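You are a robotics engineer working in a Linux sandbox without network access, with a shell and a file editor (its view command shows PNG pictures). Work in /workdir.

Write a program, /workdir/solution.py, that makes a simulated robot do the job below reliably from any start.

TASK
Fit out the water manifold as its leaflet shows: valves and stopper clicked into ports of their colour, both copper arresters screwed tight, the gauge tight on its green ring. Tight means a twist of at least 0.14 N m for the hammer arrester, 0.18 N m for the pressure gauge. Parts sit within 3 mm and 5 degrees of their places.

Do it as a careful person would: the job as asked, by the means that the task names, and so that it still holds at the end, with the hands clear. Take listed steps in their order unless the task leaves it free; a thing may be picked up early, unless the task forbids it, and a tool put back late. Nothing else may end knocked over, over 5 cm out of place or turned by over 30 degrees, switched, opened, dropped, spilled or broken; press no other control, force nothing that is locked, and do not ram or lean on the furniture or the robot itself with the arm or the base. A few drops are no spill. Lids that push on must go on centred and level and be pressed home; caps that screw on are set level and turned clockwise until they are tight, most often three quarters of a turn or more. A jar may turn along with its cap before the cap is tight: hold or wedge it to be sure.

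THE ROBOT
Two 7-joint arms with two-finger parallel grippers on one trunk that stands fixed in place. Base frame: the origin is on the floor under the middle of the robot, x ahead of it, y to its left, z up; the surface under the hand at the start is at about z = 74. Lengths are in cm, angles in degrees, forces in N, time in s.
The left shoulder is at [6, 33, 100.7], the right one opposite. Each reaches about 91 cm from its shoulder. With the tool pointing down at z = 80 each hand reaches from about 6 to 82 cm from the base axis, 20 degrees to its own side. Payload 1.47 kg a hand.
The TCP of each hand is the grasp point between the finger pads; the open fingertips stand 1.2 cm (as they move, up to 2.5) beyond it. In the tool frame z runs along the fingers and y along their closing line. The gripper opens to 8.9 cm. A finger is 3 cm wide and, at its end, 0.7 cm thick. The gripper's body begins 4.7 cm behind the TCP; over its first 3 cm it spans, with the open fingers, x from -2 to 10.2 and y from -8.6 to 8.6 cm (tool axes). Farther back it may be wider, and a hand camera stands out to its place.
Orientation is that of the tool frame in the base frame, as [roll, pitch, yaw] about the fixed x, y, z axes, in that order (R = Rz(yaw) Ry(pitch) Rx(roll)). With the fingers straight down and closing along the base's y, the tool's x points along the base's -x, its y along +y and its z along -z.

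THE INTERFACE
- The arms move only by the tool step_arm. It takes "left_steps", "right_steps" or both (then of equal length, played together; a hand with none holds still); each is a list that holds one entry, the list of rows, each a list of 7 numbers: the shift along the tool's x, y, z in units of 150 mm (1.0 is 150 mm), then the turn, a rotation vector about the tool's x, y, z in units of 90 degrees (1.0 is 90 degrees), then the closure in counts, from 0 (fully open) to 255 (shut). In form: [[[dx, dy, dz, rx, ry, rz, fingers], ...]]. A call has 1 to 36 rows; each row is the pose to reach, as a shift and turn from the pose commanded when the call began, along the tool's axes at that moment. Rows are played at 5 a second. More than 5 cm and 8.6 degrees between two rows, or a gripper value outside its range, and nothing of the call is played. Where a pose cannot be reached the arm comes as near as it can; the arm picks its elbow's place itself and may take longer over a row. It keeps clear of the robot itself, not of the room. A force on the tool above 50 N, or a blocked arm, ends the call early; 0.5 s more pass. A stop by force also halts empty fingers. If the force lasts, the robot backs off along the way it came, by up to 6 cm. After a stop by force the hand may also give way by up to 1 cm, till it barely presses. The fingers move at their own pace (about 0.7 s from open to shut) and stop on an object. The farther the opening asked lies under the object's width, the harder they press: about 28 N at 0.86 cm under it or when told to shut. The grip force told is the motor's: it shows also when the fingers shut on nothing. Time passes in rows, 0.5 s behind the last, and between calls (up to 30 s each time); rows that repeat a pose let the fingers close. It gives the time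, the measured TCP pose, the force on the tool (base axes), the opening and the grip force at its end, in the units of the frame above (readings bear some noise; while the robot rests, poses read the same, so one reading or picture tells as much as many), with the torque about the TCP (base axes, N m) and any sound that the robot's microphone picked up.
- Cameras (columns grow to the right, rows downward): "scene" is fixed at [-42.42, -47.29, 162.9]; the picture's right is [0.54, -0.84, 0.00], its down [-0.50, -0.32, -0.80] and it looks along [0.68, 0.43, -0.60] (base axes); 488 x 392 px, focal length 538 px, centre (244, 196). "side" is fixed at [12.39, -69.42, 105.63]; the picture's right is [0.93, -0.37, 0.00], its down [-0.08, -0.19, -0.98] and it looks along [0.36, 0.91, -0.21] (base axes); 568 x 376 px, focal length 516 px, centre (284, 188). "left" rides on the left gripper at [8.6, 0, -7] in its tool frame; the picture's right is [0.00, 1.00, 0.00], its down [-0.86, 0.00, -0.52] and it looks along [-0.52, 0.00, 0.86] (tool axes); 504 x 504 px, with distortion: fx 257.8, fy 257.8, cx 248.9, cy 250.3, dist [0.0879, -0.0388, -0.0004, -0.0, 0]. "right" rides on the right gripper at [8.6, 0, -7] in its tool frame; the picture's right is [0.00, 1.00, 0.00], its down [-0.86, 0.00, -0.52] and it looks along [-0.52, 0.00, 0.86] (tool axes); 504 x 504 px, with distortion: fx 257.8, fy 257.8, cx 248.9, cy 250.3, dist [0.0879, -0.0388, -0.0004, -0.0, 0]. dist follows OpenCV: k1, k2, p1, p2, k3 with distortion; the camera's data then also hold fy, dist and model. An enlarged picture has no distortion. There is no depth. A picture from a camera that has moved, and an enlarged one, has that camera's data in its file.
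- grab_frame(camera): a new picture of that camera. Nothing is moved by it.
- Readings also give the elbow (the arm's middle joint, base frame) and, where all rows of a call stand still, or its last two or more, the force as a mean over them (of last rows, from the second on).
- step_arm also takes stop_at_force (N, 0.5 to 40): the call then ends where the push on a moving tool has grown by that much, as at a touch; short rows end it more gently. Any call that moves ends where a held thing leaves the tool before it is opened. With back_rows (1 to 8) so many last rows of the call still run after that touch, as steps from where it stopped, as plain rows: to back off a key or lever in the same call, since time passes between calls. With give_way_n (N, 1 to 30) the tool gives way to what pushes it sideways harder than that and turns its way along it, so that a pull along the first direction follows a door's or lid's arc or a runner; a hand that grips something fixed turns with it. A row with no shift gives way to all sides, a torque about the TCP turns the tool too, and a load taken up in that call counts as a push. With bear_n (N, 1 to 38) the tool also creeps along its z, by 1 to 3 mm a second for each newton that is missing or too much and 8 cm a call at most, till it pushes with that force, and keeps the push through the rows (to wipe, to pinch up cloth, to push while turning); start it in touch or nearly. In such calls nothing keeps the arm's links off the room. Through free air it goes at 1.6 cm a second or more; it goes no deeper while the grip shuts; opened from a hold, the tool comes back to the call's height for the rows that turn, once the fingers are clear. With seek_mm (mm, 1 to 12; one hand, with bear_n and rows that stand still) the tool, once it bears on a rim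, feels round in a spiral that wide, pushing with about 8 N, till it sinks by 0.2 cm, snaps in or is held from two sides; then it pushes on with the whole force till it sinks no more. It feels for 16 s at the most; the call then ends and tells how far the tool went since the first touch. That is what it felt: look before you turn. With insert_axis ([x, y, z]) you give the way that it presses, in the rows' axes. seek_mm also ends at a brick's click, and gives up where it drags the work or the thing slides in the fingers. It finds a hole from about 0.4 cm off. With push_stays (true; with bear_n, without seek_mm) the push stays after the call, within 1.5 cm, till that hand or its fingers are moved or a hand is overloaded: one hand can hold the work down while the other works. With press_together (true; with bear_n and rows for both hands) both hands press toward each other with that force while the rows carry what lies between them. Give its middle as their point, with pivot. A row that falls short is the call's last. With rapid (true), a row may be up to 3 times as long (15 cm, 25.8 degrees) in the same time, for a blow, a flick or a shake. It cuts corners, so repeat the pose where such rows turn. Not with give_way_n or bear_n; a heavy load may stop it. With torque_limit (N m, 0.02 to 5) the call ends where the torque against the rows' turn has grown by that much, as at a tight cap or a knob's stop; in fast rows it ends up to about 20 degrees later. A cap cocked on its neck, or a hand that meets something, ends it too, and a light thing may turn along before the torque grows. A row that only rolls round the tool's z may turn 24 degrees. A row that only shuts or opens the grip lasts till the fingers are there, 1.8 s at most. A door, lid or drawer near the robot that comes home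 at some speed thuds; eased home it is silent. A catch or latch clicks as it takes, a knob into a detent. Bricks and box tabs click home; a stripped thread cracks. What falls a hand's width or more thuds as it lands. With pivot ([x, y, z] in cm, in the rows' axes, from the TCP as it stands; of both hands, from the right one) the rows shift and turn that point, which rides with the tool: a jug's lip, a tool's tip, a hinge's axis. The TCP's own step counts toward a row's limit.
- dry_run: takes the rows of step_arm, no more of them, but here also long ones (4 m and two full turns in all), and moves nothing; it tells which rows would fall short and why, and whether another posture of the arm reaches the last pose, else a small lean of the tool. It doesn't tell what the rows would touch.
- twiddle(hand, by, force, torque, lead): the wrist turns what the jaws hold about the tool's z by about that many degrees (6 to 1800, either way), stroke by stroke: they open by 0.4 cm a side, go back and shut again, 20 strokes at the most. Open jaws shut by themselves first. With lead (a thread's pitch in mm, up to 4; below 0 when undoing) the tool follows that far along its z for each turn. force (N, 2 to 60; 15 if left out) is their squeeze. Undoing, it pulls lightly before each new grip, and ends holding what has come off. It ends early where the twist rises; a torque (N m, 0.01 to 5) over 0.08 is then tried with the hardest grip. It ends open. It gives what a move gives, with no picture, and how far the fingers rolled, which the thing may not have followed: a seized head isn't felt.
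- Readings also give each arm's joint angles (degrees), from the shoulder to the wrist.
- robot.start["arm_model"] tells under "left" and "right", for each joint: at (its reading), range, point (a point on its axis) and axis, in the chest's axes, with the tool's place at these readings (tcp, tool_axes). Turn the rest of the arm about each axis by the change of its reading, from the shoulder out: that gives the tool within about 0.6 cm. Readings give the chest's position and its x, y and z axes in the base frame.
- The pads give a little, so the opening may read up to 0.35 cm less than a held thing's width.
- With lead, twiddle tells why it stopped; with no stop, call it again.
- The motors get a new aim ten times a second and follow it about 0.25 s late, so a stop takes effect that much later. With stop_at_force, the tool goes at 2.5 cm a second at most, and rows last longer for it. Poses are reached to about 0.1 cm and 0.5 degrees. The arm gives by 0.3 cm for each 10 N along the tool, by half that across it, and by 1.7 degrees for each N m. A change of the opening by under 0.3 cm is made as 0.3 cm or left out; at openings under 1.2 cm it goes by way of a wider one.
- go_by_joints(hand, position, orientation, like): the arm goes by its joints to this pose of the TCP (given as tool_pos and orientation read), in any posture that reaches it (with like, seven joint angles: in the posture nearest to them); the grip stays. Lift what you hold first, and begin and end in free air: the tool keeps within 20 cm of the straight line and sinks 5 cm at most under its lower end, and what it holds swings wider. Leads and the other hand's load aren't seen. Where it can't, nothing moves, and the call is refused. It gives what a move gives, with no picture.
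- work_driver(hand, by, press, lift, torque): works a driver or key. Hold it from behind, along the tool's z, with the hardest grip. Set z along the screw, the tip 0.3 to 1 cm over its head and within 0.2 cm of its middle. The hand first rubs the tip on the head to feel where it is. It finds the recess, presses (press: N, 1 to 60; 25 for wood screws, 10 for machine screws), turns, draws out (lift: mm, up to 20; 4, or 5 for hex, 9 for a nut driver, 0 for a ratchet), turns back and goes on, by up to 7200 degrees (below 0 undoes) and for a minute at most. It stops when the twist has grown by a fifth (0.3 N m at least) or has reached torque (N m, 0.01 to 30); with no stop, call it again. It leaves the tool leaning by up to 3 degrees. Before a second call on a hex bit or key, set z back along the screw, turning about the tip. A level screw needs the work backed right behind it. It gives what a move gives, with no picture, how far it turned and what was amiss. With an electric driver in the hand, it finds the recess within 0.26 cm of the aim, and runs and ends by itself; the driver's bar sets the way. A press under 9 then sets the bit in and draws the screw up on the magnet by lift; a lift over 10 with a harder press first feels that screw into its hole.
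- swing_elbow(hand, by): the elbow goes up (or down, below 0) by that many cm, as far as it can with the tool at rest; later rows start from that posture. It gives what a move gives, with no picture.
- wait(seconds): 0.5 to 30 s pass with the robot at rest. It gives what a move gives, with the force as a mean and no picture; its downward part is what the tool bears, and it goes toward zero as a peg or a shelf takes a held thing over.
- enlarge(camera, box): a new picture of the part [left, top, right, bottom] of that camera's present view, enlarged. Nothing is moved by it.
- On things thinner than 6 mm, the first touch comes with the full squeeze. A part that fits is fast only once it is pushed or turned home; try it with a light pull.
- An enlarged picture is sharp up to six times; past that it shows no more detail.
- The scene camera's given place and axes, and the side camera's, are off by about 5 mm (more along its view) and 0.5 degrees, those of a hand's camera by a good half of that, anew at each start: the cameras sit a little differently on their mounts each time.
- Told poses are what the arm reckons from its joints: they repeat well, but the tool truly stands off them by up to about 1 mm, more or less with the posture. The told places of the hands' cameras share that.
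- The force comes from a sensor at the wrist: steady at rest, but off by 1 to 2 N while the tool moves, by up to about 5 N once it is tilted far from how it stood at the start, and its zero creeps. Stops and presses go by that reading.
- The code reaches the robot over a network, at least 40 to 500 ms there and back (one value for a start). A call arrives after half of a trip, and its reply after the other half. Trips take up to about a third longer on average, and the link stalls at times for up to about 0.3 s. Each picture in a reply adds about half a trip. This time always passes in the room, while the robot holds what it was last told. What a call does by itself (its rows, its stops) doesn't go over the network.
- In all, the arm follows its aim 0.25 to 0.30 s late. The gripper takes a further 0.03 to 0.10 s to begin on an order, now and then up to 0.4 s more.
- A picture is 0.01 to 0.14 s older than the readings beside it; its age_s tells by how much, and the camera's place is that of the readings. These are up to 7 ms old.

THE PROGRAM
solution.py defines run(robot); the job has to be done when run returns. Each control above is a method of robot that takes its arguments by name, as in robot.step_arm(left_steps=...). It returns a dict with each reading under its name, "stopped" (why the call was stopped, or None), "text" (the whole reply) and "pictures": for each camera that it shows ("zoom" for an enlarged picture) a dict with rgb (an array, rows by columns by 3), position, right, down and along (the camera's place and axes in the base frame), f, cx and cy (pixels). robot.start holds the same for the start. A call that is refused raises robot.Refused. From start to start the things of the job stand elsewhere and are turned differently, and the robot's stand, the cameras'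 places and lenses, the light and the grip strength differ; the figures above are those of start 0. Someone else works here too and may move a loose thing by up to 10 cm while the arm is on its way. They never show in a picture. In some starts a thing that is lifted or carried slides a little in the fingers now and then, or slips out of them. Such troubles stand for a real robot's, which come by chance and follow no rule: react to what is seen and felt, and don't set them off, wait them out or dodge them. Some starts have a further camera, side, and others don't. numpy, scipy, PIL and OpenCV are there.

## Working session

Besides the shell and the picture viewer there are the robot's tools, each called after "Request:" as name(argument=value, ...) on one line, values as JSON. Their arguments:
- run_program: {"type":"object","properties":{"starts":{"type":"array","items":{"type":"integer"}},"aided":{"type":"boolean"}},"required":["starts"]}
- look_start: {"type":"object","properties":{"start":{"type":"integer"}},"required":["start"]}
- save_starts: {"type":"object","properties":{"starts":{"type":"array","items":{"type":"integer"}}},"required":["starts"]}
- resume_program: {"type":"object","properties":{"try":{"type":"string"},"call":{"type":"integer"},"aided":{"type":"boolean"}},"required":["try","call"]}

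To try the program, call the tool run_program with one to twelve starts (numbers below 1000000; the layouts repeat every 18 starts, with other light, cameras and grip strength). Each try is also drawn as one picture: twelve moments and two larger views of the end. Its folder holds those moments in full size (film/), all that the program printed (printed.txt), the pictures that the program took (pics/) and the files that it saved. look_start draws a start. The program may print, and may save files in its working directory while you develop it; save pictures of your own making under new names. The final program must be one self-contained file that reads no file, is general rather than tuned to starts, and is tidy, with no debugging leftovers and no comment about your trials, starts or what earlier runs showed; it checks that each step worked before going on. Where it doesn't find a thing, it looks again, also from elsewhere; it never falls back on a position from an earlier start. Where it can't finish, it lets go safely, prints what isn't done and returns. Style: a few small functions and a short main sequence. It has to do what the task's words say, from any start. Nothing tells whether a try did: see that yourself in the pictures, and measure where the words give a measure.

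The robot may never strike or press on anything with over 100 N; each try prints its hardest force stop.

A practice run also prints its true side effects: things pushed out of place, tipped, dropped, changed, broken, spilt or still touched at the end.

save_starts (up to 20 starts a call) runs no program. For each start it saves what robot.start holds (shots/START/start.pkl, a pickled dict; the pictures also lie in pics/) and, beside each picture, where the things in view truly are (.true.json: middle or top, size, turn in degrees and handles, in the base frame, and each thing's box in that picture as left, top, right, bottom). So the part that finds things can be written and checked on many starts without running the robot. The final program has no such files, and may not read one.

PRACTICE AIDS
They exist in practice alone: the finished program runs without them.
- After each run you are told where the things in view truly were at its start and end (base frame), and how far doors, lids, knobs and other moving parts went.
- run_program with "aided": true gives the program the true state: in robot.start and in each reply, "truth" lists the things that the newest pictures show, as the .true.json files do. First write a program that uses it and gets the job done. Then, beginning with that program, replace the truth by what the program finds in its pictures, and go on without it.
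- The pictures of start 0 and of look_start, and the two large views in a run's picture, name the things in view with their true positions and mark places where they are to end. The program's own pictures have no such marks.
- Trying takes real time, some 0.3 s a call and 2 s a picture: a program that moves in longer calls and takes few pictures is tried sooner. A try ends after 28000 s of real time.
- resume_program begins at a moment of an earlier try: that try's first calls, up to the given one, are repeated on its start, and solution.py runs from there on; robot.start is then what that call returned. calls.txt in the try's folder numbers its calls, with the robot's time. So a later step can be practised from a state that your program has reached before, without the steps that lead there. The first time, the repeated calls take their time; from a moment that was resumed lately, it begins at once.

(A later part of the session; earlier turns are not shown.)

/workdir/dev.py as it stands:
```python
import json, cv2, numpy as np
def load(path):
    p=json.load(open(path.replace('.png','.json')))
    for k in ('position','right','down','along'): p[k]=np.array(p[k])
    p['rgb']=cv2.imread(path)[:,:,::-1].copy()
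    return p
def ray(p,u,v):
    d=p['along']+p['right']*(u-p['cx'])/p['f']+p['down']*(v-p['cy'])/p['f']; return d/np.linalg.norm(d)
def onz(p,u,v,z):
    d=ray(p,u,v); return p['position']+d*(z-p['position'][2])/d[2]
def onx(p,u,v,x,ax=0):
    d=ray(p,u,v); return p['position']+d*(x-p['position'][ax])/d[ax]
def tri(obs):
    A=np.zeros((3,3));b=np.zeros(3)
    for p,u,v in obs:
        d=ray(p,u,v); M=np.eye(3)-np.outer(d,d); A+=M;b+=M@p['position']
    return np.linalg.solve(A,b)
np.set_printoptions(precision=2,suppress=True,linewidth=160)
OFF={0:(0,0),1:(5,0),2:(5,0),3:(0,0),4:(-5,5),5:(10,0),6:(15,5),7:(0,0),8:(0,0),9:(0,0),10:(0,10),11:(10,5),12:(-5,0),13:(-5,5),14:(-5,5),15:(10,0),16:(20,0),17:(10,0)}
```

```bash
cd /workdir; grep -h -o "STOP.*" runs/0*/printed.txt | cut -c1-420 | sed 's/[-0-9.]\+/N/g' | sort | uniq -c | sort -rn | head -20; grep -h -A3 "^seek" runs/00[5-9]*/printed.txt | cut -c1-330 | head -50
```

```text
      6 STOP ['fingers rolled: N', 'strokes: N', 'stopped: the jaws are shut, and hold nothing']
      4 STOP ['the right tool went since the first touch: [N, N, N]', 'stopped in row N (right hand): it sank and bears again, or is held from two sides; the commanded pose is now the measured one']
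      3 STOP ["stopped in row N (right hand): the force on the tool changed by as much as was asked; the commanded pose now lies on the row's line, as far along as the tool got"]
      1 STOP ['the left tool went since the first touch: [N, N, N]', 'stopped in row N (left hand): it sank and bears again, or is held from two sides; the commanded pose is now the measured one']
      1 STOP ['stopped in row N (right hand): the held thing left the tool; the commanded pose is now the measured one']
      1 STOP ['heard: thud', 'stopped in row N (left hand): the held thing left the tool; the commanded pose is now the measured one']
seek t 59.2 p [52.29  0.7  81.66] o [179.7, 45.5, -160.7] F [-1.8 -1.4  1.1] T [-0.09, 0.05, -0.05] w 0.0 g 22.5 q [29, 22, 6, 121, -125, 15, -45] STOP ['the right tool went since the first touch: [-0.57, -0.36, -0.67]', 'stopped in row 5 (right hand): it sank and bears again, or is held from two sides; the commanded pose is now
   TRUTH ([39.5, -13.3, 75.3], 90, 42.0, [73.4, 77.1])
open t 60.8 p [52.35  0.75 81.75] o [179.7, 45.6, -160.7] F [-0.3  0.   0.6] T [-0.03, 0.01, 0.0] w 3.99 g 0.1 q [29, 22, 6, 121, -125, 15, -45]  []
   TRUTH ([39.5, -13.3, 75.3], 90, 42.0, [73.4, 77.1])
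--
seek t 28.2 p [47.62 -3.78 81.22] o [179.8, 0.1, 0.0] F [-0.4  0.   1.1] T [-0.05, -0.02, 0.01] w 2.67 g 27.6 q [34, 20, 1, 119, -1, 42, 36] STOP ['the right tool went since the first touch: [-0.2, -0.35, -1.5]', 'stopped in row 5 (right hand): it sank and bears again, or is held from two sides; the commanded pose is now the mea
   TRUTH ([47.6, -3.7, 79.0], 0, 54.0, [78.6, 79.4])
   TRUTH ([47.6, -3.7, 79.0], 0, 54.0, [78.6, 79.4])
close t 39.9 p [35.09  0.8  78.7 ] o [-179.9, -0.2, 59.8] F [-0.4 -0.1  0.5] T [0.02, -0.06, 0.0] w 4.32 g 27.3 q [39, 14, 10, 134, -4, 33, -8]  []
--
seek t 58.3 p [47.7  -3.89 84.64] o [-180.0, -0.6, -30.1] F [-0.6 -0.4  1. ] T [0.0, -0.09, -0.01] w 4.32 g 28.2 q [34, 16, 1, 118, -1, 46, 66] STOP ['the right tool went since the first touch: [-0.1, -0.25, -0.19]', 'stopped in row 5 (right hand): it sank and bears again, or is held from two sides; the commanded pose is now the
   TRUTH ([47.6, -3.8, 82.1], 0, 116.0, [79.9, 84.3])
twiddle t 87.5 p [47.62 -3.82 84.53] o [179.1, -1.0, -30.2] F [-0.9  0.   0.5] T [0.01, -0.15, 0.01] w 6.45 g 0.1 q [60, 18, -26, 117, 9, 47, 59]  ['fingers rolled: 360.0', 'strokes: 4']
   TRUTH ([47.6, -3.8, 81.9], 0, 116.0, [79.7, 84.1])
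--
seek t 180.0 p [52.9   3.25 81.78] o [179.6, 45.3, 129.6] F [0.5 0.1 1.6] T [0.19, 0.23, -0.08] w 0.0 g 20.8 q [37, 20, -4, 125, 125, 15, 43] STOP ['the left tool went since the first touch: [-0.47, 0.44, -0.64]', 'stopped in row 5 (left hand): it sank and bears again, or is held from two sides; the commanded pose is now the mea
   TRUTH ([43.1, -9.8, 75.3], 91, -137.0, [73.9, 76.7])
open t 181.6 p [53.02  3.22 81.89] o [179.6, 45.5, 129.6] F [ 1.3 -0.1  1.2] T [0.13, 0.21, -0.09] w 3.99 g 0.1 q [37, 20, -4, 125, 125, 15, 43]  []
   TRUTH ([43.1, -9.8, 75.3], 91, -137.0, [73.9, 76.7])
```

```bash
cd /workdir; python - <<'EOF'
import json,glob,numpy as np
from dev import OFF
for s in range(18):
    seen={}
    for f in glob.glob(f'shots/{s}/pics/*.true.json'):
        for t in json.load(open(f))['things']:
            if not any(k in t['name'] for k in ('cartridge','stopper','arrester','ring','gauge')): seen[t['name']]=t
    print(s,[(n,np.round(np.array(t['centre'])-[51+OFF[s][0],9.6+OFF[s][1],74],1).tolist(),t.get('yaw'),t.get('size')) for n,t in seen.items() if 'block' not in n])
print(t)
EOF
```

```text
0 [('key tin', [4.0, -43.6, 0.8], -87.0, [7.0, 4.2, 1.6]), ('green mailer left inner wall', [-11.0, -43.7, 0.1], None, None), ('green mailer left wall top', [-11.0, -47.1, 0.1], None, None), ('green mailer left back ear', [-2.1, -51.5, 0.1], None, None)]
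1 [('green mailer left inner wall', [-11.0, -43.7, 0.1], None, None), ('green mailer left wall top', [-11.0, -47.1, 0.1], None, None), ('green mailer left front ear', [-20.0, -51.5, 0.1], None, None)]
2 [('green mailer left inner wall', [-11.0, -43.7, 0.1], None, None), ('green mailer left wall top', [-11.0, -47.1, 0.1], None, None), ('key tin', [4.0, -43.6, 0.8], -87.0, [7.0, 4.2, 1.6])]
3 [('green mailer left inner wall', [-11.0, -43.7, 0.1], None, None), ('key tin', [4.0, -43.6, 0.8], -87.0, [7.0, 4.2, 1.6]), ('green mailer left wall top', [-11.0, -47.1, 0.1], None, None)]
4 [('leaflet', [25.8, -3.6, 13.3], -97.0, [42.0, 19.3, 26.5]), ('key tin', [4.0, -43.6, 0.8], -87.0, [7.0, 4.2, 1.6]), ('green mailer left inner wall', [-11.0, -43.7, 0.1], None, None)]
5 [('green mailer left inner wall', [-11.0, -43.7, 0.1], None, None)]
6 [('green mailer left inner wall', [-11.0, -43.7, 0.1], None, None), ('green mailer left wall top', [-11.0, -47.1, 0.1], None, None), ('green mailer left front ear', [-20.0, -51.5, 0.1], None, None)]
7 [('green mailer left inner wall', [-11.0, -43.7, 0.1], None, None), ('key tin', [4.0, -43.6, 0.8], -87.0, [7.0, 4.2, 1.6]), ('green mailer left wall top', [-11.0, -47.1, 0.1], None, None)]
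8 [('green mailer left inner wall', [-11.0, -43.7, 0.1], None, None), ('key tin', [4.0, -43.6, 0.8], -87.0, [7.0, 4.2, 1.6]), ('green mailer left wall top', [-11.0, -47.1, 0.1], None, None)]
9 [('green mailer left inner wall', [-11.0, -43.7, 0.1], None, None), ('key tin', [4.0, -43.6, 0.8], -87.0, [7.0, 4.2, 1.6]), ('green mailer left wall top', [-11.0, -47.1, 0.1], None, None)]
10 [('leaflet', [24.5, 1.8, 13.3], -83.0, [42.0, 19.3, 26.5]), ('green mailer left inner wall', [-11.0, -43.7, 0.1], None, None), ('key tin', [4.0, -43.6, 0.8], -87.0, [7.0, 4.2, 1.6])]
11 []
12 [('leaflet', [24.8, -8.4, 13.3], -103.0, [42.0, 19.3, 26.5]), ('key tin', [4.0, -43.6, 0.8], -87.0, [7.0, 4.2, 1.6]), ('green mailer left inner wall', [-11.0, -43.7, 0.1], None, None)]
13 [('key tin', [4.0, -43.6, 0.8], -87.0, [7.0, 4.2, 1.6]), ('green mailer left inner wall', [-11.0, -43.7, 0.1], None, None), ('green mailer left wall top', [-11.0, -47.1, 0.1], None, None)]
14 [('leaflet', [24.5, -10.7, 13.3], -78.0, [42.0, 19.3, 26.5]), ('key tin', [4.0, -43.6, 0.8], -87.0, [7.0, 4.2, 1.6]), ('green mailer left inner wall', [-11.0, -43.7, 0.1], None, None)]
15 [('green mailer left inner wall', [-11.0, -43.7, 0.1], None, None), ('green mailer left wall top', [-11.0, -47.1, 0.1], None, None), ('key tin', [4.0, -43.6, 0.8], -87.0, [7.0, 4.2, 1.6])]
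16 [('green mailer left inner wall', [-11.0, -43.7, 0.1], None, None), ('green mailer left wall top', [-11.0, -47.1, 0.1], None, None), ('green mailer left front ear', [-20.0, -51.5, 0.1], None, None)]
17 []
{'name': 'valve block', 'centre': [43.3, 18.5, 75.0], 'size': [22.4, 10.0, 2.1], 'yaw': -90.0, 'tilt': 0, 'foot_top_z': [74.0, 76.1], 'box': [139, 139, 331, 222]}
```

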